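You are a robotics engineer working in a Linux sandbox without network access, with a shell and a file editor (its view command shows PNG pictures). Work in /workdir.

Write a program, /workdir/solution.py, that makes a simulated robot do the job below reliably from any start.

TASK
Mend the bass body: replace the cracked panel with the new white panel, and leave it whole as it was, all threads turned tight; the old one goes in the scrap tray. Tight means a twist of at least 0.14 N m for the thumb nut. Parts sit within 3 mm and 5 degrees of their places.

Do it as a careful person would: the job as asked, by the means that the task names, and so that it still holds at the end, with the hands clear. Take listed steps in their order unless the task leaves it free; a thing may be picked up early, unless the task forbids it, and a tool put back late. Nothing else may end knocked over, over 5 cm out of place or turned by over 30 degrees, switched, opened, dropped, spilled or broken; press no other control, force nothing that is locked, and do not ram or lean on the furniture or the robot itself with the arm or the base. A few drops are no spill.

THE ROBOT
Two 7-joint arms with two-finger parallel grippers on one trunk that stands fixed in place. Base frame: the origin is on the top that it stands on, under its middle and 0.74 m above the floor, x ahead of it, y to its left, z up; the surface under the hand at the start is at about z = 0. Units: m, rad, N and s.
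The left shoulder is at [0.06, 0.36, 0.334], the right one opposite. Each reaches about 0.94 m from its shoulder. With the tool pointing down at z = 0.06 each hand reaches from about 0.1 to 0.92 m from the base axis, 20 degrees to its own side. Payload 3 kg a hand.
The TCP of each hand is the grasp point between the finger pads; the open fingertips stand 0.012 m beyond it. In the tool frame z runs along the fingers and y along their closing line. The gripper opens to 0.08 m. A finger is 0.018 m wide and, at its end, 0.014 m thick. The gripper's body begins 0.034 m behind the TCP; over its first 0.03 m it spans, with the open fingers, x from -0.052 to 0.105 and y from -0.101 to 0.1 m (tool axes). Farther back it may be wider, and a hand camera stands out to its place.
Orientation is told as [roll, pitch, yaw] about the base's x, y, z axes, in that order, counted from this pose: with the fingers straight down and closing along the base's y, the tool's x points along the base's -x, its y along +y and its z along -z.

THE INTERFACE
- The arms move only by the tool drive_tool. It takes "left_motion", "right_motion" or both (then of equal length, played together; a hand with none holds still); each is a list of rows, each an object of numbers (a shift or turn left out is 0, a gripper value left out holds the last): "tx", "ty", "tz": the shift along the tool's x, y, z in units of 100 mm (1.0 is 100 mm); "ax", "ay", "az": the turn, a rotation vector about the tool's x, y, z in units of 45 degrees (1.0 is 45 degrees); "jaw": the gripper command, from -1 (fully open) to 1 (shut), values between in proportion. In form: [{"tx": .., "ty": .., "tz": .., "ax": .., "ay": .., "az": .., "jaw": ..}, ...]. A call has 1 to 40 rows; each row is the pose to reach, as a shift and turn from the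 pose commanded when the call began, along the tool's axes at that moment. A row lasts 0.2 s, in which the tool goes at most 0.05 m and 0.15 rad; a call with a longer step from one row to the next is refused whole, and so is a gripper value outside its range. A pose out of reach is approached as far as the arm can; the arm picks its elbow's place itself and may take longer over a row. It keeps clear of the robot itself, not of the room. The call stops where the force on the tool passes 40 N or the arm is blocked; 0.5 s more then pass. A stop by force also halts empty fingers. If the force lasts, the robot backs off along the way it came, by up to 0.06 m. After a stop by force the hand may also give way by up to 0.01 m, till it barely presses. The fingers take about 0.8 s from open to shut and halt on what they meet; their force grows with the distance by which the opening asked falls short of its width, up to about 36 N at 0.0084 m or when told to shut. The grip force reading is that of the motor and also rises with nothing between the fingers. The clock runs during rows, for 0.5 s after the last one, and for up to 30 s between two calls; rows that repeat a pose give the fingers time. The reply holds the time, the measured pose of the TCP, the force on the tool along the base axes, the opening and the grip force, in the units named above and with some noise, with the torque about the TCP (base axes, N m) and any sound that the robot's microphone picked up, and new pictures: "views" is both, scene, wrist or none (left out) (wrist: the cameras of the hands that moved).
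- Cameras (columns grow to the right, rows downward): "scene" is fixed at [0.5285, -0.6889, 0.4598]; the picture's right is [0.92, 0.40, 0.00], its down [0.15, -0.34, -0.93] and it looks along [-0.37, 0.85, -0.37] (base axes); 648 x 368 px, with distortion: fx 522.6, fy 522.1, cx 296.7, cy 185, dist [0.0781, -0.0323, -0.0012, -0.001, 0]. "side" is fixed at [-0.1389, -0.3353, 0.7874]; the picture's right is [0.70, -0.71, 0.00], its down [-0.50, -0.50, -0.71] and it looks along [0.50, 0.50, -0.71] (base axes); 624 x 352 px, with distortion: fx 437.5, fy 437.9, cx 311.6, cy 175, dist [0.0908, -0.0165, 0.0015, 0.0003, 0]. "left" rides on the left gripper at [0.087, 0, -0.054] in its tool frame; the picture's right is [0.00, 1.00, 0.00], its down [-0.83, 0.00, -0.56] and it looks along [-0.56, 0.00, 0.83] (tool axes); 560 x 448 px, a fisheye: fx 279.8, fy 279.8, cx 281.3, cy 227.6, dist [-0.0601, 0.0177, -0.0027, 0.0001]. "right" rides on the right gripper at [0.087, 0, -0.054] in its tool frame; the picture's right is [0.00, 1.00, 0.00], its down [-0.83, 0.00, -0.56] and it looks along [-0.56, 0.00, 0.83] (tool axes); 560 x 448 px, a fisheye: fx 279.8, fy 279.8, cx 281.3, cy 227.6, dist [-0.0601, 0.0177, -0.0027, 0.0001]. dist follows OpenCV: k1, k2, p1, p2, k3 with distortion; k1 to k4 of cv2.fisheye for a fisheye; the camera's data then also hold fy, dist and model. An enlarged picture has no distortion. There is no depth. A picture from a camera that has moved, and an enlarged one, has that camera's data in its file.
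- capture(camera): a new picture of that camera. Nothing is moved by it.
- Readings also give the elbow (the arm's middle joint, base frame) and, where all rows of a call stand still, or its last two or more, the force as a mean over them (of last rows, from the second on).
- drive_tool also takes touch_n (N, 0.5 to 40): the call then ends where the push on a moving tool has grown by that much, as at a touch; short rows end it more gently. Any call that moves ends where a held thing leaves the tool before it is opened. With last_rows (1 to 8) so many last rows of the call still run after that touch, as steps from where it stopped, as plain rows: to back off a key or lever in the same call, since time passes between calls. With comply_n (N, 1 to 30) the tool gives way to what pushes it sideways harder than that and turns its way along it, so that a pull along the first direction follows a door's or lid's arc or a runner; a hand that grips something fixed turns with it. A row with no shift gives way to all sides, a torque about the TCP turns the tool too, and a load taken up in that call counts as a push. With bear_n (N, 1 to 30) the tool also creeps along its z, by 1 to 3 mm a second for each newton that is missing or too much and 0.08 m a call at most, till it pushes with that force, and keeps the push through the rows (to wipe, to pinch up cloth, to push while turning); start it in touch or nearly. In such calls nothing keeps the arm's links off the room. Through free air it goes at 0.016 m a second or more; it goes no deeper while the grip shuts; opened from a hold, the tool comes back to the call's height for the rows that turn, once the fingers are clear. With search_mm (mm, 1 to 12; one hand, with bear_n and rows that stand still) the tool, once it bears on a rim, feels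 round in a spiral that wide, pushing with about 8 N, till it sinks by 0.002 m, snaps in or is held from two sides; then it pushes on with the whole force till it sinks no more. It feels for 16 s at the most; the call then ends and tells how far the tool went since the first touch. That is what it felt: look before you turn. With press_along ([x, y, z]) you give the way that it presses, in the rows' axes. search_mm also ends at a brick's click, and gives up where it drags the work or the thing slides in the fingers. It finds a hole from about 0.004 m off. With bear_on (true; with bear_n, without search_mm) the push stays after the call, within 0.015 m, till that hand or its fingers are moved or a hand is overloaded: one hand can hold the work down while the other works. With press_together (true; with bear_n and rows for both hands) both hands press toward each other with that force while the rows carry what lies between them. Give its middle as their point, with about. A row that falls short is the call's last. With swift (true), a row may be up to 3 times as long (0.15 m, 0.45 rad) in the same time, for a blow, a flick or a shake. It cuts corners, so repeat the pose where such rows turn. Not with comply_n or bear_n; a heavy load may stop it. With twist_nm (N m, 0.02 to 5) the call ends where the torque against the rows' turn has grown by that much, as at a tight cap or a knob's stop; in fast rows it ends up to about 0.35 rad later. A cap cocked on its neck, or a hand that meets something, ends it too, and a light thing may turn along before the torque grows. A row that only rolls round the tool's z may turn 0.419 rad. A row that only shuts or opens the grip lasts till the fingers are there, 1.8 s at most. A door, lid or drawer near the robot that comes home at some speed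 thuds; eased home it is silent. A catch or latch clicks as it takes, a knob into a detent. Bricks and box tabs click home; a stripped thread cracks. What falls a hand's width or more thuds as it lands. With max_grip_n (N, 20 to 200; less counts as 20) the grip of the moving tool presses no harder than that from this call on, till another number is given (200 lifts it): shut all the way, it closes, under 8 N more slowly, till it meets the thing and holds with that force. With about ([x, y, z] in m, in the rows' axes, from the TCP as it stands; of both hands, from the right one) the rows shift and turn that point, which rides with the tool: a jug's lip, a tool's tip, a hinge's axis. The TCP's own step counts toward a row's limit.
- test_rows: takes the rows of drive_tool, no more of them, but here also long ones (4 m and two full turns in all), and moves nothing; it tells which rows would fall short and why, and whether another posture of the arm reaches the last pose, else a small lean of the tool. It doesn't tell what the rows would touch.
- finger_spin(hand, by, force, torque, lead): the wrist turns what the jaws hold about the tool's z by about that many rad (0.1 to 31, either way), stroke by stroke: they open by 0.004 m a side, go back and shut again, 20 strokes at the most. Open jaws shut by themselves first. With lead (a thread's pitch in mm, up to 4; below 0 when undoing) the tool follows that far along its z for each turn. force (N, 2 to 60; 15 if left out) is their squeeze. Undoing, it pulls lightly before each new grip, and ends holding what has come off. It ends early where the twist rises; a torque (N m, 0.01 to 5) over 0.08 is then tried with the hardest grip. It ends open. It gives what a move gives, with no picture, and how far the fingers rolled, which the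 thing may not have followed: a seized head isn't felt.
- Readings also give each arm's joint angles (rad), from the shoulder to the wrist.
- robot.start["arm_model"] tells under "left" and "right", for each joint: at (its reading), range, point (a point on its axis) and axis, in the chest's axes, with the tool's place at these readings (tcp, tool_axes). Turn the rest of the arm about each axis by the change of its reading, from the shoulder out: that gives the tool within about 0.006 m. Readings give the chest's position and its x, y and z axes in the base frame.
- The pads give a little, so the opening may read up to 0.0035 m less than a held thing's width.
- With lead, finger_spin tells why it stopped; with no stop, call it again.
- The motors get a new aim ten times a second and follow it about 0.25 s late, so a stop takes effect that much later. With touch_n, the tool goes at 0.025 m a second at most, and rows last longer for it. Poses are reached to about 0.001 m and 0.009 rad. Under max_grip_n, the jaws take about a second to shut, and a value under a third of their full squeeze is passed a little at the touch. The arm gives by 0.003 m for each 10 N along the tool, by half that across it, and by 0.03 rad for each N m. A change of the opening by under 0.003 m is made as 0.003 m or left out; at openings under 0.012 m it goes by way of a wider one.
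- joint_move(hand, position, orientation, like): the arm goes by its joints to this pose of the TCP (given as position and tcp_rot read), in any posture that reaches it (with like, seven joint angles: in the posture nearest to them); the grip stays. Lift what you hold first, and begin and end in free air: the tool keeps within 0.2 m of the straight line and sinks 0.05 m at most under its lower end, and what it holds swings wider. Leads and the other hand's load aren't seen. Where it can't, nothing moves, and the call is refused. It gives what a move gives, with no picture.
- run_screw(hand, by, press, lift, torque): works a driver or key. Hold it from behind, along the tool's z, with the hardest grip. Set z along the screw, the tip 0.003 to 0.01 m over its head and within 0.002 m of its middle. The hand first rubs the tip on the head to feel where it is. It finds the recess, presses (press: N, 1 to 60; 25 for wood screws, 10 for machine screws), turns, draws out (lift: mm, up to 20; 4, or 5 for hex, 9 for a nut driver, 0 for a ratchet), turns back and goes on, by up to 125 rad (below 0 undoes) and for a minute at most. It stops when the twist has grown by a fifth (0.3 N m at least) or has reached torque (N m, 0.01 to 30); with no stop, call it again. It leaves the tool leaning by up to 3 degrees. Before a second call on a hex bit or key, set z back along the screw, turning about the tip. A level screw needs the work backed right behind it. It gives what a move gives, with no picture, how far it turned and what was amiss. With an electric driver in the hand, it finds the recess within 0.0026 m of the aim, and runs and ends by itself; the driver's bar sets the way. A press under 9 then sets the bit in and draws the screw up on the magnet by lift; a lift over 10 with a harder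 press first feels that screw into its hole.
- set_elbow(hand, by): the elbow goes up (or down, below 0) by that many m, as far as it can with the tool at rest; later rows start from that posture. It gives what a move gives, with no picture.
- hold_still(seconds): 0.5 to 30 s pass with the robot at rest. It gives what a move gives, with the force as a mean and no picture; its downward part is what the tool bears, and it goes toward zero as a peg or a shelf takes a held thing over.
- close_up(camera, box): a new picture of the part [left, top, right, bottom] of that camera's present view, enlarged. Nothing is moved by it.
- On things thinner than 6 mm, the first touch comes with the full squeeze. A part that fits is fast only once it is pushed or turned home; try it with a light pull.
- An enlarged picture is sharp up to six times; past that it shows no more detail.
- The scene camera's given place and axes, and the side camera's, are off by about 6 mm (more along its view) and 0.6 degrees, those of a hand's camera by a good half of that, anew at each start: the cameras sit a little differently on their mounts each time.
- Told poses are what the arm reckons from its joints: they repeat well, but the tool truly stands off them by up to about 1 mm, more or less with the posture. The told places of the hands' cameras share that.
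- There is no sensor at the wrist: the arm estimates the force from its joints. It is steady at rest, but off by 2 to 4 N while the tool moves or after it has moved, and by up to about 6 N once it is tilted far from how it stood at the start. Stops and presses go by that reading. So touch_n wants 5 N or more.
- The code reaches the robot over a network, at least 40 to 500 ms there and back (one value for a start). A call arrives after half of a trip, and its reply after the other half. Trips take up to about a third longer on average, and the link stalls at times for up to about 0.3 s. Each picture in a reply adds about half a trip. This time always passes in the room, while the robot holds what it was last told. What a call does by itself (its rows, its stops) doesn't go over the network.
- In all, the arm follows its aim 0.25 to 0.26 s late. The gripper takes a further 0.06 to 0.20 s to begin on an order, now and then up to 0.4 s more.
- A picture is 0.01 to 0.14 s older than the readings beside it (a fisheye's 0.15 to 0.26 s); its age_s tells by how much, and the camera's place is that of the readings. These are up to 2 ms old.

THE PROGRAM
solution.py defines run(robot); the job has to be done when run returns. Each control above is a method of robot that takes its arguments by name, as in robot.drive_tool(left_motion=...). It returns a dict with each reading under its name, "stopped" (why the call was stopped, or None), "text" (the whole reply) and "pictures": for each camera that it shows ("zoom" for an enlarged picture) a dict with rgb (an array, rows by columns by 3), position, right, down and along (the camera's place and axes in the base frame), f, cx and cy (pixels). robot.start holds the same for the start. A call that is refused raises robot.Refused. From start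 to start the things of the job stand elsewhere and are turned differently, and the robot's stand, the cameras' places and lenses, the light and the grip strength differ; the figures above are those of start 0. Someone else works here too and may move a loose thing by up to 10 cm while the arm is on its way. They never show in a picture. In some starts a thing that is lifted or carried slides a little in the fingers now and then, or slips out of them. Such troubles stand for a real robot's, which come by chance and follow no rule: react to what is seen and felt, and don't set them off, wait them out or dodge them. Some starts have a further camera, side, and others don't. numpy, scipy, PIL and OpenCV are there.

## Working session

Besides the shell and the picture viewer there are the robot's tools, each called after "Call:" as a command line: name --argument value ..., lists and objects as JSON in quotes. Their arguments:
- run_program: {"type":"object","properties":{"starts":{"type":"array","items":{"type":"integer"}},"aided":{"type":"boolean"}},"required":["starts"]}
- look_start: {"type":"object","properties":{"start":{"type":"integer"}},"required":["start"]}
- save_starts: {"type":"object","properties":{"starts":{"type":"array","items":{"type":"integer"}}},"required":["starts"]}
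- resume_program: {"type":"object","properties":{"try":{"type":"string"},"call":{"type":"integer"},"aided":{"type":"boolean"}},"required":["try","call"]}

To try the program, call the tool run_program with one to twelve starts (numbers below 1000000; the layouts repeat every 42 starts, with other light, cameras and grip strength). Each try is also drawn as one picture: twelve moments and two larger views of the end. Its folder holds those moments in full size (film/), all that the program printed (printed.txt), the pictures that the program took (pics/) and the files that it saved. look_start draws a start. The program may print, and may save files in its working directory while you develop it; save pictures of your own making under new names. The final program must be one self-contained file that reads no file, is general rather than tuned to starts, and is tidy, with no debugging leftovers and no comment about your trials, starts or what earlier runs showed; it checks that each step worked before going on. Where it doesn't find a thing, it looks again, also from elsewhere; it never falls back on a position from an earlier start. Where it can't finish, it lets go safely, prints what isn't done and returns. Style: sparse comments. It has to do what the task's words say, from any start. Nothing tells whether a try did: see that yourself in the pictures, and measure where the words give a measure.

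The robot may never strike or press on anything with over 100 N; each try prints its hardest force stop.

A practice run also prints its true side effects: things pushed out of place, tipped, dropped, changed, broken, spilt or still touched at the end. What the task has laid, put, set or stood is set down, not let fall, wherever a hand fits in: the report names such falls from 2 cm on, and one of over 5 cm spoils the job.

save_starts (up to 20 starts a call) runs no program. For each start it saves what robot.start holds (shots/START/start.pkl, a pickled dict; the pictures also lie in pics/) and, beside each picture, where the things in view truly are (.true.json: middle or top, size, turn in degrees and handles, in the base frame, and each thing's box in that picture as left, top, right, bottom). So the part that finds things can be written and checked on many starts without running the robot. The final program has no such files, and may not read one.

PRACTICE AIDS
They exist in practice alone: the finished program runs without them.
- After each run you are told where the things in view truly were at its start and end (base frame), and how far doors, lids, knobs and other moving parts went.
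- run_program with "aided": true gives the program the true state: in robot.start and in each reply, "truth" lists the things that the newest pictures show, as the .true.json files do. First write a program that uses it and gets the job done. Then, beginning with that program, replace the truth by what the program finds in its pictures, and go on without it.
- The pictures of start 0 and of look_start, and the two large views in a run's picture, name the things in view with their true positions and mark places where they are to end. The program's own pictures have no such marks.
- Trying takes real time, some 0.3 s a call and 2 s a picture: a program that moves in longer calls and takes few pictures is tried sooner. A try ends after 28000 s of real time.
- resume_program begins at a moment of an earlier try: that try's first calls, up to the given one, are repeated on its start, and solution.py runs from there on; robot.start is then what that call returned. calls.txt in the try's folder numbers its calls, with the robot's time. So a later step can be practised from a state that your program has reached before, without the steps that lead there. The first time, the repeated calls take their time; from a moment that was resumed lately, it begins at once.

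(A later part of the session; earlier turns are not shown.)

```bash
cd /workdir && wc -l src/*.py && cat build.sh && cat src/hand.py src/dev.py
```

```text
  128 src/aid1.py
   86 src/aid2.py
   31 src/dev.py
  193 src/hand.py
  595 src/job.py
   18 src/t1.py
   20 src/t2.py
   24 src/t3.py
   18 src/t4.py
   17 src/t5.py
   17 src/t6.py
  271 src/view.py
 1418 total
#!/bin/bash
cd /workdir
if [ "$1" = final ]; then cat src/hand.py src/view.py src/job.py | grep -v '#DEV' > solution.py
else cat src/hand.py src/dev.py src/view.py src/job.py $1 > solution.py; fi
python3 -m py_compile solution.py && python3 -m pyflakes solution.py 2>/dev/null
true
"""Mend the bass body: swap the cracked control panel for the white one.

The left hand takes off the switch tip, knobs and thumb nuts, stands them on the body and puts them back;
the right hand moves the two panels. Things are found by fitting their outlines in the hand cameras' pictures.
"""
import math

import cv2
import numpy as np
from scipy.spatial.transform import Rotation as Rot

DOWN = np.diag([-1.0, 1.0, -1.0])
UP = np.array([0.0, 0.0, 1.0])
QUARTER = math.pi / 2


class Trouble(Exception):
    """A step did not work."""


class Slipped(Trouble):
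    """The held thing has left the fingers."""


def turn(vector):
    return Rot.from_rotvec(vector).as_matrix()


def spin(angle):
    return turn([0, 0, angle])


def nearest(angle, to, period=2 * math.pi):
    return angle + period * round((to - angle) / period)


def at(p, z):
    return np.array([p[0], p[1], z])


def gap(a, b):
    return math.hypot(a[0] - b[0], a[1] - b[1])


def pose(place, yaw, lean=(0, 0)):
    """A pose of the tool: its place, its yaw (not wrapped) and its lean about the base's x and y."""
    return np.array([*place, yaw, *lean], float)


def axes_of(p):
    return turn([p[4], p[5], 0]) @ spin(p[3]) @ DOWN


def pose_of(place, axes, near):
    m = axes @ DOWN
    yaw = nearest(math.atan2(m[1, 0] - m[0, 1], m[0, 0] + m[1, 1]), near)
    return pose(place, yaw, Rot.from_matrix(m @ spin(-yaw)).as_rotvec()[:2])


def raised(p, height):
    return p + [0, 0, height, 0, 0, 0]


def row(start, end):
    axes = axes_of(start)
    shift = axes.T @ (end[:3] - start[:3]) * 10
    twist = Rot.from_matrix(axes.T @ axes_of(end)).as_rotvec() / (math.pi / 4)
    return dict(zip(('tx', 'ty', 'tz', 'ax', 'ay', 'az'), map(float, (*shift, *twist))))


def jaw(opening):
    return {'jaw': float(1 - opening / 0.04)}


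class Hand:
    """One arm with its camera. aim is the pose last commanded, load the width of what it holds."""

    def __init__(self, robot, side):
        self.robot, self.side, self.reply = robot, side, robot.start
        self.aim, self.load, self.mount = self.pose, None, np.zeros(6)

    def read(self, name):
        return np.array(self.reply[f'{self.side}_{name}'], float)

    @property
    def pose(self):
        q = self.read('joint angles')
        wound = (q[6] - q[0] - q[2]) * (1 if self.side == 'left' else -1)
        return pose_of(self.read('position'), Rot.from_euler('xyz', self.read('tcp_rot')).as_matrix() @ DOWN, wound)

    @property
    def opening(self):
        return float(self.read('opening'))

    def call(self, name, **args):
        try:
            self.reply = getattr(self.robot, name)(**args)
        except self.robot.Refused as refusal:
            raise Trouble(f'a move was refused: {refusal}')
        trace(self, name, args)  #DEV
        return self.reply['stopped'] or ''

    def heard(self, sound):
        return any(line.startswith('heard') and sound in line for line in self.reply['text'].splitlines())

    def drive(self, rows, end, **args):
        """Play rows that lead to the pose end; tells whether a touch, twist or search that was asked for ended them."""
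        start = self.aim
        stopped = self.call('drive_tool', **{f'{self.side}_motion': rows}, **args)
        short = 'out of reach' in self.reply['text']
        now, scale = self.pose, np.array([1, 1, 1, 0.1, 0.1, 0.1])
        now[3] = nearest(now[3], start[3] + (end[3] - start[3]) / 2)
        felt = bool(stopped) and bool(args.keys() & {'touch_n', 'twist_nm', 'search_mm'})
        if felt:
            way = (end - start) * scale
            end = start + (end - start) * ((now - start) * scale @ way) / (way @ way + 1e-12)
        if short or (stopped and 'asked' not in stopped):
            self.aim = now
        else:
            self.aim = end + (0.3 * (now - end) if np.abs((now - end) * scale).max() < 0.002 else 0)
        if self.load and (self.opening < self.load - 0.005 or 'left the tool' in stopped):
            self.load = None
            raise Slipped('a part slipped from the fingers')
        if short or (stopped and not felt):
            raise Trouble(f'the {self.side} hand ' + ('cannot reach there' if short else 'met something'))
        return felt

    def move(self, *stops, step=0.035, opening=None, rest=0, touch=None, picture=False):
        """Go straight from pose to pose; with touch (N), tells whether it touched on the way."""
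        path = []
        for start, end in zip((self.aim, *stops), stops):
            way = end - start
            n = max(1, math.ceil(np.linalg.norm(way[:3]) / step), math.ceil((abs(way[3]) + math.hypot(*way[4:])) / 0.13))
            path += [start + way * i / n for i in range(1, n + 1)]
        path += path[-1:] * rest
        path = sabotage(self, path)  #DEV
        while path:
            count = min([40] + [max(i, 1) for i, p in enumerate(path) if abs(p[3] - self.aim[3]) > 2.9])
            part, path = path[:count], path[count:]
            rows = [{**row(self.aim, p), **({} if opening is None else jaw(opening))} for p in part]
            rows = sabotage_rows(self, rows)  #DEV
            args = {'touch_n': touch} if touch else {'views': 'wrist'} if picture and not path else {}
            if self.drive(rows, part[-1], **args):
                return True
        return False

    def upright(self, z, yaw=None):
        """The pose straight over or under the present one, with the fingers pointing down."""
        return pose(at(self.aim, z), self.aim[3] if yaw is None else yaw)

    def settle(self, to, **args):
        self.move(to, rest=1, **args)
        for _ in range(2):
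            if gap(self.pose, to) > 0.0008:
                self.move(to, rest=2)

    def look(self, *stops, **args):
        self.move(*stops, rest=2, picture=True, **args)
        return View(self.reply['pictures'][self.side], self.mount, self.opening > 0.038)

    def reaches(self, poses):
        report = self.robot.test_rows(**{f'{self.side}_motion': [row(self.aim, p) for p in poses]})
        trace_test(report)  #DEV
        return 'would fall short' not in report['text']

    def open(self, opening):
        self.load = None
        self.drive([jaw(opening)], self.aim)

    def shut(self, width):
        self.drive([jaw(0)], self.aim)
        if not -0.004 < self.opening - width < 0.002:
            raise Trouble('the grasp missed')
        self.load = width

    def grip(self, to, width):
        """Come down over a thing and shut on it; tells whether the fingers had room."""
        self.settle(to - [*axes_of(to)[:, 2] * 0.017, 0, 0, 0])
        if self.move(to, step=0.005, touch=10) and self.pose[2] > to[2] + 0.003:
            return False
        self.shut(width)
        return True

    def probe(self, force):
        """Feel round for a bore, then push with this force."""
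        self.drive([{}, {}], self.aim, bear_n=force, search_mm=5)

    def roll(self, angle, sink=0.0, step=0.41, before=(), after=(), **args):
        """Turn about the tool's z (above 0 clockwise) while going along it by sink."""
        n = max(1, math.ceil(abs(angle) / step))
        rows = [{'az': float(angle * i / n / (math.pi / 4)), 'tz': float(sink * 10 * i / n)} for i in range(1, n + 1)]
        rows = [*before, *rows, *({**rows[-1], **extra} for extra in after)]
        return self.drive(rows, self.aim - [0, 0, sink, angle, 0, 0], **args)


_LOG = open('log.txt', 'w')
_N = [0]
_T = {}
def log(*a):
    _LOG.write(' '.join(str(np.round(x, 4).tolist()) if isinstance(x, (np.ndarray, float, np.floating)) else str(x) for x in a) + '\n'); _LOG.flush()
def trace_test(r):
    _N[0] += 1; log(f'  #{_N[0]} test', r['text'][:150])
def trace(h, name, args):
    r = h.reply; _N[0] += 1
    a = {k: v for k, v in args.items() if not k.endswith('motion') and k != 'hand'}
    heard = [l[:140] for l in r['text'].split('\n') if 'heard' in l or 'short' in l]
    p = h.pose; held = ''
    ts = [t for t in r.get('truth', []) if 'centre' in t]
    if ts:
        t = min(ts, key=lambda t: np.linalg.norm(np.array(t['centre']) - p[:3] + [0, 0, 0.008]))
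        if h.load: held = f"HELD {t['name']} {np.round(axes_of(p).T @ (t['centre'] - p[:3]) * 1000).astype(int).tolist()} y{t['yaw']:.0f} t{t['tilt']}"
        _T['all'] = ts
    log(f"  #{_N[0]} t{r['time_s']} {h.side[0]}", p[:3], np.round(p[3:], 3), 'F', h.read('ft_force'), 'Mz', h.read('moment')[2], 'op', h.opening, h.read('finger_force'), *a.values(), str(r['stopped'] or '')[:90], heard or '', held)
def seen(tag, t):
    if t is None: return log('SEE', tag, None)
    ts = [k for k in _T.get('all', []) if k['name'] == t.shape.name]; e = ''
    if ts:
        k = min(ts, key=lambda k: np.linalg.norm(k['centre'] - t.place)); e = f"err {np.round((t.place - k['centre']) * 1000, 1).tolist()} true yaw {k['yaw']} tilt {k['tilt']}"
    log('SEE', tag, t.shape.name, t.place, 'yaw', round(math.degrees(t.yaw), 1), 'tilt', round(math.degrees(math.acos(min(1, t.axes[2, 2])))), 'sure', round(t.sure, 2), 'sw', round(getattr(t, 'swell', 0), 2), e)
_SAB = {'plan': None, 'n': 0}
def sabotage(h, path):
    return path
def sabotage_rows(h, rows):
    return _SAB['plan'](h, rows) if _SAB['plan'] and h.load else rows
```

```bash
cd /workdir && cat src/view.py
```

```text
# Colours are [log brightness, log red/green, log green/blue].
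TEAL = np.array([4.54, -0.33, 0.10])


class Shape:
    """A convex solid about its middle, with its colour and that colour's spread."""

    def __init__(self, name, points, colour, spread):
        self.name, self.points = name, np.asarray(points, float)
        self.colour, self.spread = np.array(colour), np.array(spread)
        self.half = self.points.max(0)
        self.round = self.half[0] < 0.02

    def likeness(self, tones):
        return np.exp(-0.5 * np.sum(((tones - self.colour) / self.spread) ** 2, -1))


def turned(profile):
    """Points of a solid of revolution from (radius, height) pairs in mm."""
    a = np.linspace(0, 2 * math.pi, 40, endpoint=False)
    return np.array([[r * math.cos(t), r * math.sin(t), z] for r, z in profile for t in a]) / 1000


def slab(length, width, height, corner):
    """Points of a box with rounded upright edges, sizes in mm."""
    ring = [[math.copysign(length / 2 - corner, math.cos(t)) + corner * math.cos(t),
             math.copysign(width / 2 - corner, math.sin(t)) + corner * math.sin(t)]
            for k in range(4) for t in k * QUARTER + np.linspace(0.001, QUARTER - 0.001, 6)]
    return np.array([[x, y, z] for x, y in ring for z in (-height / 2, height / 2)]) / 1000


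POSTS = (-0.072, -0.024, 0.024, 0.072)  # along a panel; the first is the switch
HOLE = 0.0046
OLD_PANEL = Shape('cracked panel', slab(192, 42, 8, 8), [4.35, 0.25, 0.80], [0.45, 0.12, 0.16])
NEW_PANEL = Shape('white panel', slab(192, 42, 8, 8), [5.10, 0.05, 0.20], [0.35, 0.10, 0.14])
TRAY = Shape('scrap tray', slab(240, 100, 25, 10), [3.90, 1.10, 0.35], [0.60, 0.30, 0.25])
TIP = Shape('switch tip', turned([(7, -10), (6.9, 6.3), (5.8, 8), (3, 9.4), (0, 10)]), [3.96, 0.66, 1.48], [0.6, 0.18, 0.5])
KNOB = Shape('dome knob', turned([(10.7, -9), (10.5, 6.3), (7, 7.9), (0, 9)]), [3.10, 0.10, 0.20], [0.45, 0.3, 0.3])
NUT = Shape('thumb nut', turned([(10.8, -4), (10.8, 4)]), [4.10, 0.28, 1.10], [0.9, 0.22, 0.42])


class Thing:
    """A shape at a pose, with the holes that show in it. sure is the share of its outline that the last fit found."""

    def __init__(self, shape, place, axes=None, holes=()):
        self.shape, self.place, self.holes = shape, np.array(place, float), holes
        self.axes = np.eye(3) if axes is None else np.array(axes)
        self.sure = 0.0

    @property
    def yaw(self):
        return math.atan2(self.axes[1, 0], self.axes[0, 0])

    @property
    def tilt(self):
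        return math.acos(np.clip(self.axes[2, 2], -1, 1))

    @property
    def foot(self):
        return self.place[2] + np.min(self.shape.points @ self.axes[2])

    def point(self, *local):
        return self.place + self.axes @ local

    def shifted(self, change):
        return Thing(self.shape, self.point(*change[:3]), self.axes @ turn(change[3:]), self.holes)


def tones(rgb):
    log = np.log(rgb + 4.0)
    return np.stack([log.mean(-1), log[..., 0] - log[..., 1], log[..., 1] - log[..., 2]], -1)


class View:
    """A picture of a hand camera. mount corrects its told pose: a shift and a turn in its own axes."""

    def __init__(self, picture, mount, fingers_apart=False):
        self.rgb, self.fingers_apart = np.asarray(picture['rgb'], np.float32), fingers_apart
        self.told = np.array(picture['position'], float)
        u, _, v = np.linalg.svd(np.array([picture['right'], picture['down'], picture['along']], float).T)
        self.told_axes = u @ v
        self.focal = np.array([picture['f'], picture.get('fy', picture['f'])])
        self.centre = np.array([picture['cx'], picture['cy']])
        self.dist = picture['dist'] if picture.get('model') == 'fisheye' else None
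        self.set_mount(mount)
        all_tones = tones(self.rgb[::4, ::4]).reshape(-1, 3)
        teal = all_tones[(all_tones[:, 1] < -0.18) & (all_tones[:, 0] > 3.6)]
        self.cast = np.clip(np.median(teal, 0) - TEAL, [-0.4, -0.08, -0.08], [0.4, 0.08, 0.08]) if len(teal) > 300 else 0

    def set_mount(self, mount):
        self.eye = self.told + self.told_axes @ mount[:3]
        self.axes = self.told_axes @ turn(mount[3:])

    def project(self, points):
        c = (points - self.eye) @ self.axes
        if self.dist is None:
            return self.centre + self.focal * c[..., :2] / np.maximum(c[..., 2:], 1e-6)
        r = np.hypot(c[..., 0], c[..., 1]) + 1e-12
        a = np.minimum(np.arctan2(r, c[..., 2]), 1.6)
        bent = a * np.polyval([*self.dist[::-1], 1.0], a * a)
        return self.centre + self.focal * c[..., :2] * (bent / r)[..., None]

    def shows(self, points):
        """Which points lie in the picture, and above or between the fingers that fill its lower part."""
        c, pixels = (points - self.eye) @ self.axes, self.project(points)
        across, down, ahead = np.moveaxis(c, -1, 0)
        inside = np.all((pixels > 4) & (pixels < np.array(self.rgb.shape[1::-1]) - 5), -1)
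        between = self.fingers_apart & (np.abs(across) < 0.15 * ahead) & (down < 0.7 * ahead)
        return inside & ((down < 0.26 * ahead) | between) & (ahead > 0.55 * np.linalg.norm(c, axis=-1))

    def sample(self, pixels):
        return cv2.remap(self.rgb, pixels.astype(np.float32), None, cv2.INTER_LINEAR, borderMode=cv2.BORDER_REPLICATE)

    def plan(self, middle, half, z, cell):
        """The level plane z about middle as a map: colours, places, and which cells are shown."""
        x, y = (middle[i] + np.arange(-half[i], half[i] + cell / 2, cell) for i in (0, 1))
        places = np.stack([*np.meshgrid(x, y), np.full((len(y), len(x)), z)], -1)
        return self.sample(self.project(places)), places, self.shows(places)

    def trace(self, thing, ring, count, side):
        """Points along a closed line of the thing, with their pixels and normals (outward for side 1)."""
        ring = np.vstack([ring, ring[:1]])
        way = np.r_[0, np.cumsum(np.linalg.norm(np.diff(ring, axis=0), axis=1))]
        stops = np.linspace(0, way[-1], count, endpoint=False)
        points, before, after = (np.stack([np.interp((stops + d) % way[-1], way, c) for c in ring.T], 1)
                                 for d in (0, -0.0005, 0.0005))
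        pixels, a, b = (self.project(p @ thing.axes.T + thing.place) for p in (points, before, after))
        normals = (b - a)[:, ::-1] * [1, -1]
        normals /= np.linalg.norm(normals, axis=1, keepdims=True) + 1e-9
        return points, pixels, normals * side * np.sign(np.sum(normals * (pixels - pixels.mean(0))))

    def outline(self, thing):
        """The shown points of the thing's silhouette (in its own axes), their pixels and outward normals."""
        shape = thing.shape
        rays = shape.points @ thing.axes.T + thing.place - self.eye
        ahead = np.mean(rays / np.linalg.norm(rays, axis=1, keepdims=True), 0)
        flat = rays @ np.linalg.svd(ahead[None])[2][1:].T / np.maximum(rays @ ahead, 1e-4)[:, None]
        hull = shape.points[cv2.convexHull(np.float32(flat * 1000), returnPoints=False)[:, 0]]
        lines = [self.trace(thing, hull, 70 if shape.round else 200, 1)]
        lines += [self.trace(thing, turned([(HOLE * 1000, 4)]) + [u, 0, 0], 20, -1) for u in thing.holes]
        points, pixels, normals = (np.vstack(part) for part in zip(*lines))
        height = points @ thing.axes[2] if shape.round else points[:, 2]
        clear_of_foot = height > -0.8 * shape.half[2]  # shadows and reflections blur the foot
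        keep = self.shows(points @ thing.axes.T + thing.place) & clear_of_foot
        return points[keep], pixels[keep], normals[keep]

    def edges(self, thing, reach):
        """Where the picture has the thing's edge, within reach pixels of its outline."""
        points, pixels, normals = self.outline(thing)
        if len(points) == 0:
            return points, pixels, normals, 0
        steps = np.arange(-reach - 3, reach + 3.1, 0.5)
        lines = pixels[:, None] + steps[:, None] * normals[:, None]
        along = normals[:, None, ::-1] * [1, -1]
        rgb = sum(self.sample(lines + d * along) for d in (-1, 0, 1)) / 3
        slope = np.linalg.norm(rgb[:, 8:-4] - rgb[:, 4:-8], axis=-1)
        inner, outer = (thing.shape.likeness(tones(part) - self.cast)
                        for part in ((rgb[:, :-12] + rgb[:, 2:-10]) / 2, (rgb[:, 12:] + rgb[:, 10:-2]) / 2))
        score = slope * np.sqrt(inner) * np.clip(1.2 - outer / (inner + 1e-6), 0.1, 1)
        score *= np.exp(-0.5 * (steps[6:-6] / reach) ** 2)
        rows, last = np.arange(len(points)), slope.shape[1] - 2
        best = np.clip(score.argmax(1), 1, last)
        good = score[rows, best] > 4
        for _ in range(2):
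            best = np.clip(best + np.stack([slope[rows, best + d] for d in (-1, 0, 1)]).argmax(0) - 1, 1, last)
        low, top, high = (slope[rows, best + d] for d in (-1, 0, 1))
        good &= (top >= low) & (top >= high)
        offset = steps[6:-6][best] + 0.25 * (high - low) / np.maximum(2 * top - low - high, 1e-6)
        return points[good], (pixels + offset[:, None] * normals)[good], normals[good], len(points)


# How far a pose may be off, in shift and turn along its own axes; zero holds it.
UPRIGHT = np.array([0.01, 0.01, 0, 0, 0, 0])
LOOSE = np.array([0.01, 0.01, 0.004, 0, 0, 0])
LEVEL = np.array([0.01, 0.01, 0, 0, 0, 0.1])
TILTED = np.array([0.01, 0.01, 0.005, 0.03, 0.03, 0.05])
FREE = np.array([0.015, 0.015, 0.015, 0.2, 0.2, 0.2])
IN_HAND = np.array([0.008, 0.0007, 0.004, 0.01, 0.1, 0.01])
MOUNT_PLAY = np.array([0.003, 0.003, 0.003, 0.008, 0.008, 0.008])
NEAR, WIDE = (9, 5, 3, 2), (20, 14, 9, 5, 3, 2)  # pixels within which edges are sought, round by round


def fit(views, things, play, reaches=NEAR, mount=None):
    """Move the things (and the camera's mount, if given) till their outlines lie on the pictures' edges."""
    play = np.vstack([np.broadcast_to(play, (len(things), 6)), MOUNT_PLAY * (mount is not None), np.full(6, 0.0)])
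    play[-1, :len(things)] = 0.4
    free, change = play > 0, np.zeros_like(play)

    def posed():
        if mount is not None:
            for view in views:
                view.set_mount(mount + change[-2])
        return [thing.shifted(c) for thing, c in zip(things, change)]

    def misses(found):
        now = posed()
        return [np.sum((view.project(points @ now[k].axes.T + now[k].place) - pixels) * normals, 1) + change[-1, k]
                for view, k, (points, pixels, normals, _) in found]

    def residuals(x, found):
        change[free] = x * play[free]
        return np.concatenate(misses(found))

    x = np.zeros(free.sum())
    for reach in reaches:
        found = [(view, k, view.edges(thing, reach)) for k, thing in enumerate(posed()) for view in views]
        miss = residuals(x, found)
        slopes = np.stack([(residuals(x + d, found) - miss) / 0.01 for d in 0.01 * np.eye(len(x))], 1)
        step = np.zeros_like(x)
        for scale in np.array([1, 0.5, 0.3, 0.2, 0.2, 0.2]) * reach:
            weighted = slopes.T / (1 + ((miss + slopes @ step) / scale) ** 2) ** 2 / (0.5 * reach) ** 2
            step = -np.linalg.solve(weighted @ slopes + np.eye(len(x)), weighted @ miss + x)
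        x += step
        residuals(x, found)
    result, hits, seen = posed(), np.zeros(len(things)), np.zeros(len(things))
    for miss, (_, k, edges) in zip(misses(found), found):
        hits[k] += np.sum(np.abs(miss) < 1)
        seen[k] += edges[3]
    for k, thing in enumerate(result):
        thing.sure = hits[k] / max(seen[k], 50)
        thing.swell = change[-1, k]  #DEV
    return result if mount is None else (result, mount + change[-2])


def best_fit(views, guesses, play, reaches=NEAR):
    return max((fit(views, [guess], play, reaches)[0] for guess in guesses), key=lambda thing: thing.sure)


def search(view, shape, middle, half, z, count=1):
    """The likeliest level poses of a shape at height z about middle, best first."""
    cell = 0.0015 if shape.round else 0.003
    rgb, places, shown = view.plan(middle, np.add(half, shape.half[0] + 0.01), z, cell)
    like = np.float32(np.sqrt(shape.likeness(tones(rgb) - view.cast)) * shown)
    n = int((shape.half[0] + 0.025) / cell)
    x, y = np.meshgrid(*[np.arange(-n, n + 1) * cell] * 2)
    best, angle = np.full(like.shape, -1.0), np.zeros(like.shape)
    for yaw in [0.0] if shape.round else np.arange(0, math.pi, math.pi / 48):
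        u, v = x * math.cos(yaw) + y * math.sin(yaw), y * math.cos(yaw) - x * math.sin(yaw)
        out = np.hypot(x, y) - shape.half[0] if shape.round else np.maximum(abs(u) - shape.half[0], abs(v) - shape.half[1])
        core, rim = out < 0, (out > 0.003) & (out < 0.012)
        score = cv2.filter2D(like, -1, np.float32(core / core.sum() - rim / rim.sum()), borderType=cv2.BORDER_CONSTANT)
        angle[score > best] = yaw
        best = np.maximum(best, score)
    found = []
    for _ in range(count):
        i = np.unravel_index(best.argmax(), best.shape)
        if best[i] < 0.2:
            break
        found.append(Thing(shape, places[i], spin(angle[i])))
        found[-1].sure = best[i]
        best[np.linalg.norm(places - places[i], axis=-1) < 2 * shape.half[1]] = -1
    return found


def in_any_attitude(views, guess):
    """The best fit of a thing that may have fallen; it counts as level unless another attitude fits clearly better."""
    shape = guess.shape
    if shape is TRAY:
        return best_fit(views, [guess], LEVEL, WIDE)
    if shape.round:
        level = best_fit(views, [Thing(shape, guess.place)], FREE * [1, 1, 1, 0, 0, 0], WIDE)
        others = [spin(a) @ turn([0, QUARTER, 0]) for a in np.arange(8) * math.pi / 4] + [guess.axes]
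    else:
        level = best_fit(views, [Thing(shape, guess.place, spin(guess.yaw), POSTS)], FREE * [1, 1, 1, 0, 0, 1], WIDE)
        others = [guess.axes @ turn([0, pitch, 0]) for pitch in (-0.3, 0, 0.3)]
    if level.sure > 0.95:
        return level
    other = best_fit(views, [Thing(shape, guess.place, axes, level.holes) for axes in others], FREE, WIDE)
    return other if other.sure > level.sure + 0.08 else level
```

```bash
cd /workdir && sed -n 1,420p src/job.py
```

```text
BODY_TOP = 0.044
PANEL_MIDDLE = BODY_TOP + 0.004
TRAY_FLOOR = 0.004
GRIP = 0.014  # of the TCP over the foot of what it takes: the fingertips stay 2 mm clear
CARRY = 0.083 + GRIP  # over the posts and knobs
LOOK = 0.12
PITCH = 0.00125
LEAD = PITCH / (2 * math.pi)
STROKE = 4.0
THREAD = 39.5  # rad from the seat till a nut is free
TIGHT = 0.22
NUT_FREE = 0.060  # foot of a nut that rests on its stud
PANEL_WIDTH = 0.042
PANEL_JAWS = 0.049
TRIES = 6


class Part:
    """A thing to be moved. place is None while it sits on its posts; dropped tells that it may lie anyhow."""

    def __init__(self, shape, post=0, seat=BODY_TOP, way=()):
        self.shape, self.post, self.seat, self.way = shape, post, seat, way
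        self.width = 2 * shape.half[1] - 0.001
        self.jaws = self.width + 0.013
        self.place, self.dropped = None, False
        self.name = shape.name + (f' {post}' if post else '')


def over(place, yaw, z):
    """The pose that puts the hand's camera straight above a place."""
    return pose(at(place, z) + spin(yaw) @ [0.087, 0, 0], yaw)


def on_body(panel, along, inward):
    """A point of the body's top, in mm from the panel's middle."""
    return panel.point(along / 1000, -inward / 1000, -0.004)


def calibrate(hand, panel, poses):
    """Learn how the hand's camera sits from looks at the panel from several sides."""
    views = [hand.look(p) for p in poses if hand.reaches([p])]
    if len(views) >= 3:
        (panel,), mount = fit(views, [panel], LEVEL, (24, 16, 12, 8, 5, 3, 2), np.zeros(6))
        seen('calibrate', panel); log('MOUNT', mount * 1000, len(views))  #DEV
        if panel.sure > 0.6:
            hand.mount = mount
            return panel, views
    raise Trouble(f'the {hand.side} camera could not be checked on the panel')


def hunt(hand, shape, near, yaw, limits, taken=()):
    """Look for a thing about a place, ever farther off, from pairs of stands within limits of x."""
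    floors = (0,) if shape is TRAY else (0, BODY_TOP) if shape.round else (0.004, 0.03, 0.06)
    low = 0.17 if shape.round else 0.27
    for dx, dy, z in ((0, 0, low), (0, 0, low + 0.07), (0, 0.12, low), (0, -0.12, low), (0.1, 0, low), (-0.1, 0, low),
                      (0, 0.24, low + 0.04), (0, -0.24, low + 0.04)):
        middle = near + [dx, dy, 0]
        x = np.clip(middle[0], limits[0] + 0.035, limits[1] - 0.035)
        stands = [pose([x + side, middle[1], z] + spin(yaw) @ [0.02, 0, 0], yaw) for side in (-0.035, 0.035)]
        if not hand.reaches([hand.upright(z)] + stands):
            continue
        hand.move(hand.upright(max(z, hand.aim[2])))
        views = [hand.look(stand) for stand in stands]
        guesses = [guess for floor in floors for view in views[:1 + shape.round]
                   for guess in search(view, shape, middle, (z * 0.8, z * 0.7), floor + shape.half[2], 2 + shape.round)]
        found = []
        for guess in sorted(guesses, key=lambda thing: -thing.sure)[:8]:
            thing = in_any_attitude(views, guess)
            seen('cand', thing)  #DEV
            if thing.sure > 0.55 and thing.foot > -0.006 and all(np.linalg.norm(thing.place - p) > 0.012 for p in taken):
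                found.append(thing)
                if thing.sure > 0.8:
                    break
        if found:
            return max(found, key=lambda thing: thing.sure)
    raise Trouble(f'the {shape.name} was not found')


class Controls:
    """The left hand's work: switch tip, knobs and thumb nuts."""

    def __init__(self, hand):
        self.hand, self.panel = hand, None
        self.parts = [Part(TIP, 0, 0.057, [(-50, 38), (42, 40), (85, 172)]),
                      Part(KNOB, 1, 0.062, [(42, 40), (42, 125)]),
                      Part(KNOB, 2, 0.062, [(78, 125)]),
                      Part(KNOB, 3, 0.062, [(114, 125)]),
                      Part(NUT, 1, 0.052, [(42, 40), (42, 75)]),
                      Part(NUT, 2, 0.052, [(78, 75)]),
                      Part(NUT, 3, 0.052, [(114, 75)])]

    @property
    def yaw(self):
        return nearest(self.panel.yaw, -QUARTER, math.pi)

    def post(self, part):
        return self.panel.point(POSTS[part.post], 0, 0)

    def seated(self, part):
        return at(self.post(part), part.seat + part.shape.half[2])

    def above(self, place, z):
        return pose(at(place, z), self.yaw)

    def find_panel(self, shape):
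        self.hand.move(self.hand.upright(max(self.hand.aim[2], 0.25)))
        for middle in ([0.30, -0.08], [0.32, -0.22], [0.40, -0.05], [0.32, 0.05]):
            view = self.hand.look(pose(at(middle, 0.30), -QUARTER))
            guesses = search(view, shape, middle, (0.25, 0.25), PANEL_MIDDLE, 3)
            panel = best_fit([view], guesses, LEVEL) if guesses else None
            seen('find_panel', panel)  #DEV
            if panel and panel.sure > 0.5:
                return Thing(shape, panel.place, spin(nearest(panel.yaw, self.panel.yaw if self.panel else QUARTER, math.pi)))
        raise Trouble(f'the {shape.name} was not found on the body')

    def survey(self):
        self.panel = self.find_panel(OLD_PANEL)
        yaws = self.yaw + np.array([QUARTER, 0, -QUARTER, -2.6])
        self.panel, views = calibrate(self.hand, self.panel, [pose(at(self.panel.place, 0.15), y) for y in yaws])
        ends = fit(views, [Thing(TIP, self.panel.point(u, 0, 0.019)) for u in (POSTS[0], POSTS[-1])], UPRIGHT)
        if ends[1].sure > ends[0].sure:
            self.panel.axes = spin(self.panel.yaw + math.pi)
        self.hand.move(self.above(self.panel.place, 0.15))

    def watch_post(self, part):
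        """Look at a post from close by, and follow the body if it has shifted."""
        for _ in range(2):
            stand = self.above(self.post(part) + spin(self.yaw) @ [0.04, 0, 0], LOOK)
            view = self.hand.look(stand, opening=part.jaws)
            panel = best_fit([view], [self.panel], LEVEL * [1, 1, 0, 0, 0, 0.2])
            seen('watch', panel)  #DEV
            if panel.sure > 0.6 and gap(panel.place, self.panel.place) < 0.004:
                self.panel = panel
                return view
            self.panel = self.find_panel(self.panel.shape)
            self.panel = best_fit([self.hand.look(self.above(self.panel.place, 0.15))], [self.panel], LEVEL)
        raise Trouble('the panel is not seen well on the body')

    def on_post(self, part):
        """The part as seen on its post from two sides, or None."""
        views = [self.watch_post(part), self.hand.look(self.above(self.post(part) - spin(self.yaw) @ [0.012, 0, 0], LOOK))]
        thing = best_fit(views, [Thing(part.shape, self.seated(part) + UP * z) for z in (0, 0.004, 0.008)], LOOSE)
        seen('on post', thing)  #DEV
        return thing if thing.sure > 0.5 and gap(thing.place, self.post(part)) < 0.004 else None

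    def find(self, part):
        """Where a loose part is, and how it stands or lies."""
        hand = self.hand
        if not part.dropped:
            guess = Thing(part.shape, at(part.place, BODY_TOP + part.shape.half[2]))
            views = [hand.look(over(guess.place, self.yaw, LOOK), opening=part.jaws), hand.look(self.above(guess.place, LOOK))]
            thing = best_fit(views, [guess], LOOSE)
            seen('standing', thing)  #DEV
            if thing.sure > 0.65 and abs(thing.foot - BODY_TOP) < 0.003:
                return thing
        others = [self.seated(p) if p.place is None else p.place for p in self.parts if p is not part and p.shape is part.shape]
        thing = hunt(hand, part.shape, part.place, self.yaw, (0.2, self.panel.place[0] + 0.24), others)
        z = max(thing.foot + 0.07, 0.105)
        stands = [self.above(thing.place + spin(self.yaw) @ shift, z) for shift in ([0.087, 0, 0], [0.05, 0.045, 0], [0, 0, 0])]
        thing = in_any_attitude([hand.look(stand, opening=part.jaws) for stand in stands if hand.reaches([stand])], thing)
        seen('found', thing)  #DEV
        part.place, part.dropped = thing.place, True
        if thing.sure < 0.5:
            raise Trouble(f'the {part.name} is not seen well')
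        return thing

    def take(self, part, thing, yaws):
        """Grip a part with the first of these yaws that has room; tells how far its middle is from the TCP."""
        hand = self.hand
        foot = BODY_TOP if abs(thing.foot - BODY_TOP) < 0.003 else thing.foot
        for yaw in yaws:
            high = pose(at(thing.place, max(foot + GRIP + 0.02, CARRY)), yaw)
            hand.move(high, opening=part.jaws)
            if hand.grip(pose(at(thing.place, foot + GRIP), yaw), part.width):
                across = axes_of(hand.aim)[:, 0]
                return spin(self.yaw - yaw) @ across * ((thing.place - hand.pose[:3]) @ across)
            hand.move(high)
        raise Trouble(f'the fingers have no room at the {part.name}')

    def pick_up(self, part):
        """Lift a loose part upright; tells how far its middle is from the TCP."""
        for _ in range(3):
            thing = self.find(part)
            if thing.tilt < 0.15:
                offset = self.take(part, thing, self.yaw + np.array([0, QUARTER, -0.8, 0.8]))
                self.hand.move(self.hand.upright(CARRY), self.hand.upright(CARRY, self.yaw), step=0.015)
                return offset
            self.set_upright(part, thing)
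        raise Trouble(f'the {part.name} does not stand')

    def set_upright(self, part, thing):
        """Lay a toppled part on a clear place, grip it anew from a slant, and turn it up."""
        hand, top = self.hand, thing.axes[:, 2]
        self.take(part, thing, [nearest(math.atan2(top[1], top[0]), -QUARTER, math.pi)])
        bench = on_body(self.panel, -90, 178)
        slants = [(-QUARTER, 0.56), (QUARTER, 0.85)]  # the camera leaves less room on its side
        (yaw, lean), (last_yaw, last_lean) = slants if axes_of(hand.aim)[:, 0] @ top > 0 else slants[::-1]
        hand.move(hand.upright(CARRY), pose(at(bench, CARRY), hand.aim[3]), pose(at(bench, CARRY), yaw), step=0.015)
        if thing.tilt > 0.55:
            self.touch_down(pose(at(bench, BODY_TOP + GRIP), yaw))
            hand.open(part.width + 0.005)
            hand.move(pose(at(bench + [0, 0.005, 0], BODY_TOP + 0.016), yaw, (-lean, 0)), rest=1)
            hand.shut(part.width)
            hand.move(raised(hand.aim, 0.015), hand.upright(CARRY), hand.upright(CARRY, last_yaw), step=0.015)
            self.touch_down(pose(at(bench, BODY_TOP + GRIP), last_yaw, (-last_lean, 0)))
        else:
            self.touch_down(pose(at(bench, BODY_TOP + GRIP), yaw))
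        hand.open(part.jaws)
        part.place = bench
        hand.move(raised(hand.aim, 0.04), hand.upright(LOOK + 0.02), hand.upright(LOOK + 0.02, self.yaw))

    def touch_down(self, to):
        self.hand.move(raised(to, 0.016), step=0.02)
        if not self.hand.move(raised(to, -0.008), step=0.002, touch=5):
            raise Trouble('a part found no rest on the body')

    def stand(self, part):
        """Carry the held part to its spot on the body and set it down."""
        hand, way = self.hand, [on_body(self.panel, *point) for point in part.way]
        way = way if gap(hand.aim, self.post(part)) < 0.02 else way[-1:]
        hand.move(hand.upright(CARRY), *[self.above(point, CARRY) for point in way], step=0.02)
        self.touch_down(self.above(way[-1], BODY_TOP + GRIP))
        hand.open(part.jaws)
        guess = Thing(part.shape, way[-1] + UP * part.shape.half[2])
        thing = best_fit([hand.look(hand.upright(LOOK))], [guess], UPRIGHT)
        seen('stood', thing)  #DEV
        part.place, part.dropped = thing.place, thing.sure < 0.5
        if part.dropped:
            raise Trouble(f'the {part.name} does not stand')

    def strokes(self, part, count, way):
        """Turn a nut stroke by stroke; way 1 tightens, and ends early where the nut is felt to bind."""
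        hand, post, binds = self.hand, self.post(part), 0
        start = math.atan2(post[1] - 0.36, post[0] - 0.06) - 0.8 + way * STROKE / 2  # centred in the wrist's range
        z = part.seat + GRIP + (way > 0) * STROKE * LEAD
        hand.open(0.031)
        hand.settle(pose(at(post, z), hand.aim[3]), step=0.005)
        for _ in range(count):
            hand.roll(hand.aim[3] - start, hand.aim[2] - z, before=[jaw(0.031)], after=[{}, {}, jaw(0)])
            if abs(hand.opening - part.width) > 0.003:
                raise Trouble(f'the fingers do not hold the {part.name}')
            binds += hand.roll(way * STROKE, way * STROKE * LEAD, **({'twist_nm': 0.3} if way > 0 else {}))
            if binds > 1:
                break

    def unscrew(self, part):
        hand = self.hand
        for count in (math.ceil(THREAD / STROKE), 1, 2, 4, 6):
            self.strokes(part, count, -1)
            hand.roll(hand.aim[3] - self.yaw + 1.5, hand.aim[2] - NUT_FREE - GRIP, before=[jaw(0.031)], after=[{}])
            hand.shut(part.width)
            hand.roll(-1.5, -1.5 * LEAD)
            if not hand.move(raised(hand.aim, 0.008), step=0.002, touch=9):
                return
        raise Trouble(f'the {part.name} does not come off')

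    def screw_on(self, part):
        hand = self.hand
        self.strokes(part, int(THREAD / STROKE - 0.7), 1)
        for _ in range(5):
            hand.open(0.031)
            hand.roll(hand.aim[3] - self.yaw)
            hand.settle(self.above(self.post(part), part.seat + GRIP + 0.002), step=0.005)
            stopped = hand.call('finger_spin', hand=hand.side, by=10, force=15, torque=TIGHT, lead=PITCH * 1000)
            hand.aim = hand.pose
            if 'torque asked' in stopped:
                hand.shut(part.width)
                hand.roll(0.25, step=0.06, after=[{}])  # a last nip; the pads slip before the thread can suffer
                return
        raise Trouble(f'the {part.name} does not get tight')

    def take_off(self, part):
        hand = self.hand
        thing = self.on_post(part)
        if thing:
            part.place = None
            if part.shape is NUT:
                hand.move(self.above(self.post(part), CARRY))
                self.unscrew(part)
            else:
                self.take(part, Thing(part.shape, at(thing.place, self.seated(part)[2])), [self.yaw])
            hand.move(hand.upright(CARRY - 0.005), step=0.005)
            if hand.read('ft_force')[2] < -12:
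                hand.move(hand.upright(part.seat + GRIP), step=0.005)
                raise Trouble(f'the {part.name} does not come off')
            part.place = hand.aim[:3]
        elif part.place is None:
            raise Trouble(f'the {part.name} is not seen on its post')
        else:
            self.pick_up(part)
        self.stand(part)

    def bring(self, part):
        """Pick a loose part up and hold it just over its post."""
        hand = self.hand
        place = self.post(part) - self.pick_up(part)
        way = [] if part.dropped else [on_body(self.panel, *point) for point in part.way[-2::-1]]
        hand.move(*[self.above(point, CARRY) for point in way + [place]], step=0.02)
        hand.settle(self.above(place, CARRY - 0.003))

    def put_on(self, part):
        hand = self.hand
        if part.dropped or part.place is None:
            thing = self.on_post(part)
        else:
            thing, _ = None, self.watch_post(part)
        if not thing:
            if part.place is None:
                part.place, part.dropped = self.post(part), True
            self.bring(part)
        if part.shape is NUT:
            if not thing:
                self.lower_nut(part)
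            part.place = None
            self.screw_on(part)
        else:
            if thing:
                self.take(part, thing, [self.yaw])
            self.press(part)
        hand.open(part.jaws)
        hand.move(hand.upright(LOOK), hand.upright(LOOK, self.yaw))
        thing = self.on_post(part)
        if thing and thing.foot > part.seat + 0.003:
            raise Trouble(f'the {part.name} is not seated')

    def lower_nut(self, part):
        hand, entered = self.hand, NUT_FREE + GRIP + 0.007
        hand.move(hand.upright(NUT_FREE + GRIP - 0.002), step=0.002, touch=6)
        if hand.pose[2] > entered:
            hand.probe(8)
        log('THREAD', part.name, hand.pose[2])  #DEV
        if hand.pose[2] > entered:
            raise Trouble(f'the {part.name} does not go onto its post')

    def press(self, part):
        hand, home = self.hand, part.seat + GRIP
        hand.move(hand.upright(home - 0.02), step=0.002, touch=22)
        log('THREAD', part.name, hand.pose[2], hand.heard('snap'))  #DEV
        if not hand.heard('snap'):
            hand.probe(28)
            log('THREAD', 'probe', hand.pose[2], hand.heard('snap'))  #DEV
        if hand.heard('snap') or hand.pose[2] < home + 0.005:
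            part.place = None
        if not hand.heard('snap') and hand.pose[2] > home + 0.001:
            raise Trouble(f'the {part.name} does not snap home')

    def recover(self, part=None):
        """After a trouble: leave the hand empty and clear of the work."""
        hand = self.hand
        if hand.load and part.place is not None:
            self.stand(part)
        hand.open(max(hand.opening + 0.004, part.jaws if part else 0))
        hand.move(raised(hand.aim, 0.02), hand.upright(max(hand.aim[2] + 0.02, LOOK)))
        if part:
            hand.move(hand.upright(hand.aim[2], self.yaw))

    def back_off(self):
        """Rise, and keep from the wall behind the table."""
        aim = self.hand.aim
        self.hand.move(self.hand.upright(0.36), pose([min(aim[0], 0.42), aim[1], 0.36], aim[3]))

    def make_room(self):
        self.hand.move(self.hand.upright(0.36), pose([0.42, 0.30, 0.38], 0), pose([0.36, 0.60, 0.42], 0))

    def come_back(self):
        self.hand.move(pose([0.42, 0.30, 0.38], 0), self.above(self.panel.place, 0.25))


class Panels:
    """The right hand's work: the two panels. posts is the pose that a panel has on the body."""

    def __init__(self, hand, controls):
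        self.hand, self.controls = hand, controls
        self.old, self.new = Part(OLD_PANEL), Part(NEW_PANEL)
        self.posts = self.tray = self.held = self.taken_at = None

    def survey(self):
        rough = self.controls.panel
        near, panel = rough.place + [0.045, 0.045, 0], Thing(OLD_PANEL, rough.place, spin(nearest(rough.yaw, QUARTER, math.pi)))
        self.hand.move(pose(at(near, 0.25), 0))
        poses = [pose(at(near, 0.16), panel.yaw + a) for a in (-QUARTER, 0, QUARTER)]
        self.posts, _ = calibrate(self.hand, panel, poses + [over(panel.place, panel.yaw, 0.15)])
        self.new.place = self.posts.point(0.29, 0.03, 0)
        self.tray = self.find(TRAY, self.posts.point(0.32, -0.1, 0))

    def find(self, shape, near):
        if self.hand.aim[0] < 0.3:
            self.hand.move(self.hand.upright(0.135), pose([0.3, self.hand.aim[1], 0.135], self.hand.aim[3]))
        thing = hunt(self.hand, shape, near, QUARTER, (0.3, self.posts.place[0] + 0.2))
        if thing.axes[1, 0] < 0:
            thing.axes = thing.axes @ spin(math.pi)
        seen('found', thing)  #DEV
        return thing

    def in_tray(self):
        return Thing(OLD_PANEL, at(self.tray.place, TRAY_FLOOR + 0.004), self.tray.axes, POSTS)

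    def bench(self):
        """A clear place on the body where a panel can be laid and gripped anew."""
        return Thing(NEW_PANEL, on_body(self.controls.panel, -40, 190) + UP * 0.004, self.posts.axes, POSTS)

    def holding(self, panel, along):
        """The tool's pose on a panel, so far along it from its middle; it follows a sideways tilt only part way."""
        roll = math.atan2(panel.axes[2, 1], panel.axes[2, 2])
        axes = panel.axes @ turn([np.clip(roll, -0.35, 0.35) - roll, 0, 0])
        return pose_of(panel.point(along, 0, 0) + axes[:, 2] * (GRIP - 0.004), axes @ DOWN, QUARTER)

    def placing(self, goal):
        """The tool's pose that brings the held panel to a goal."""
        axes = goal.axes @ self.held.axes.T
        return pose_of(goal.place - axes @ self.held.place, axes, QUARTER)

    def approach(self, grip):
        """The way down to a grip, which keeps the wrist off the other shoulder."""
        return [pose([max(grip[0], 0.3), grip[1], 0.135], grip[3]), pose(at(grip, 0.135), grip[3], grip[4:])]

    def can_hold(self, along, *panels):
        grips = [self.holding(panel, along) for panel in panels]
```

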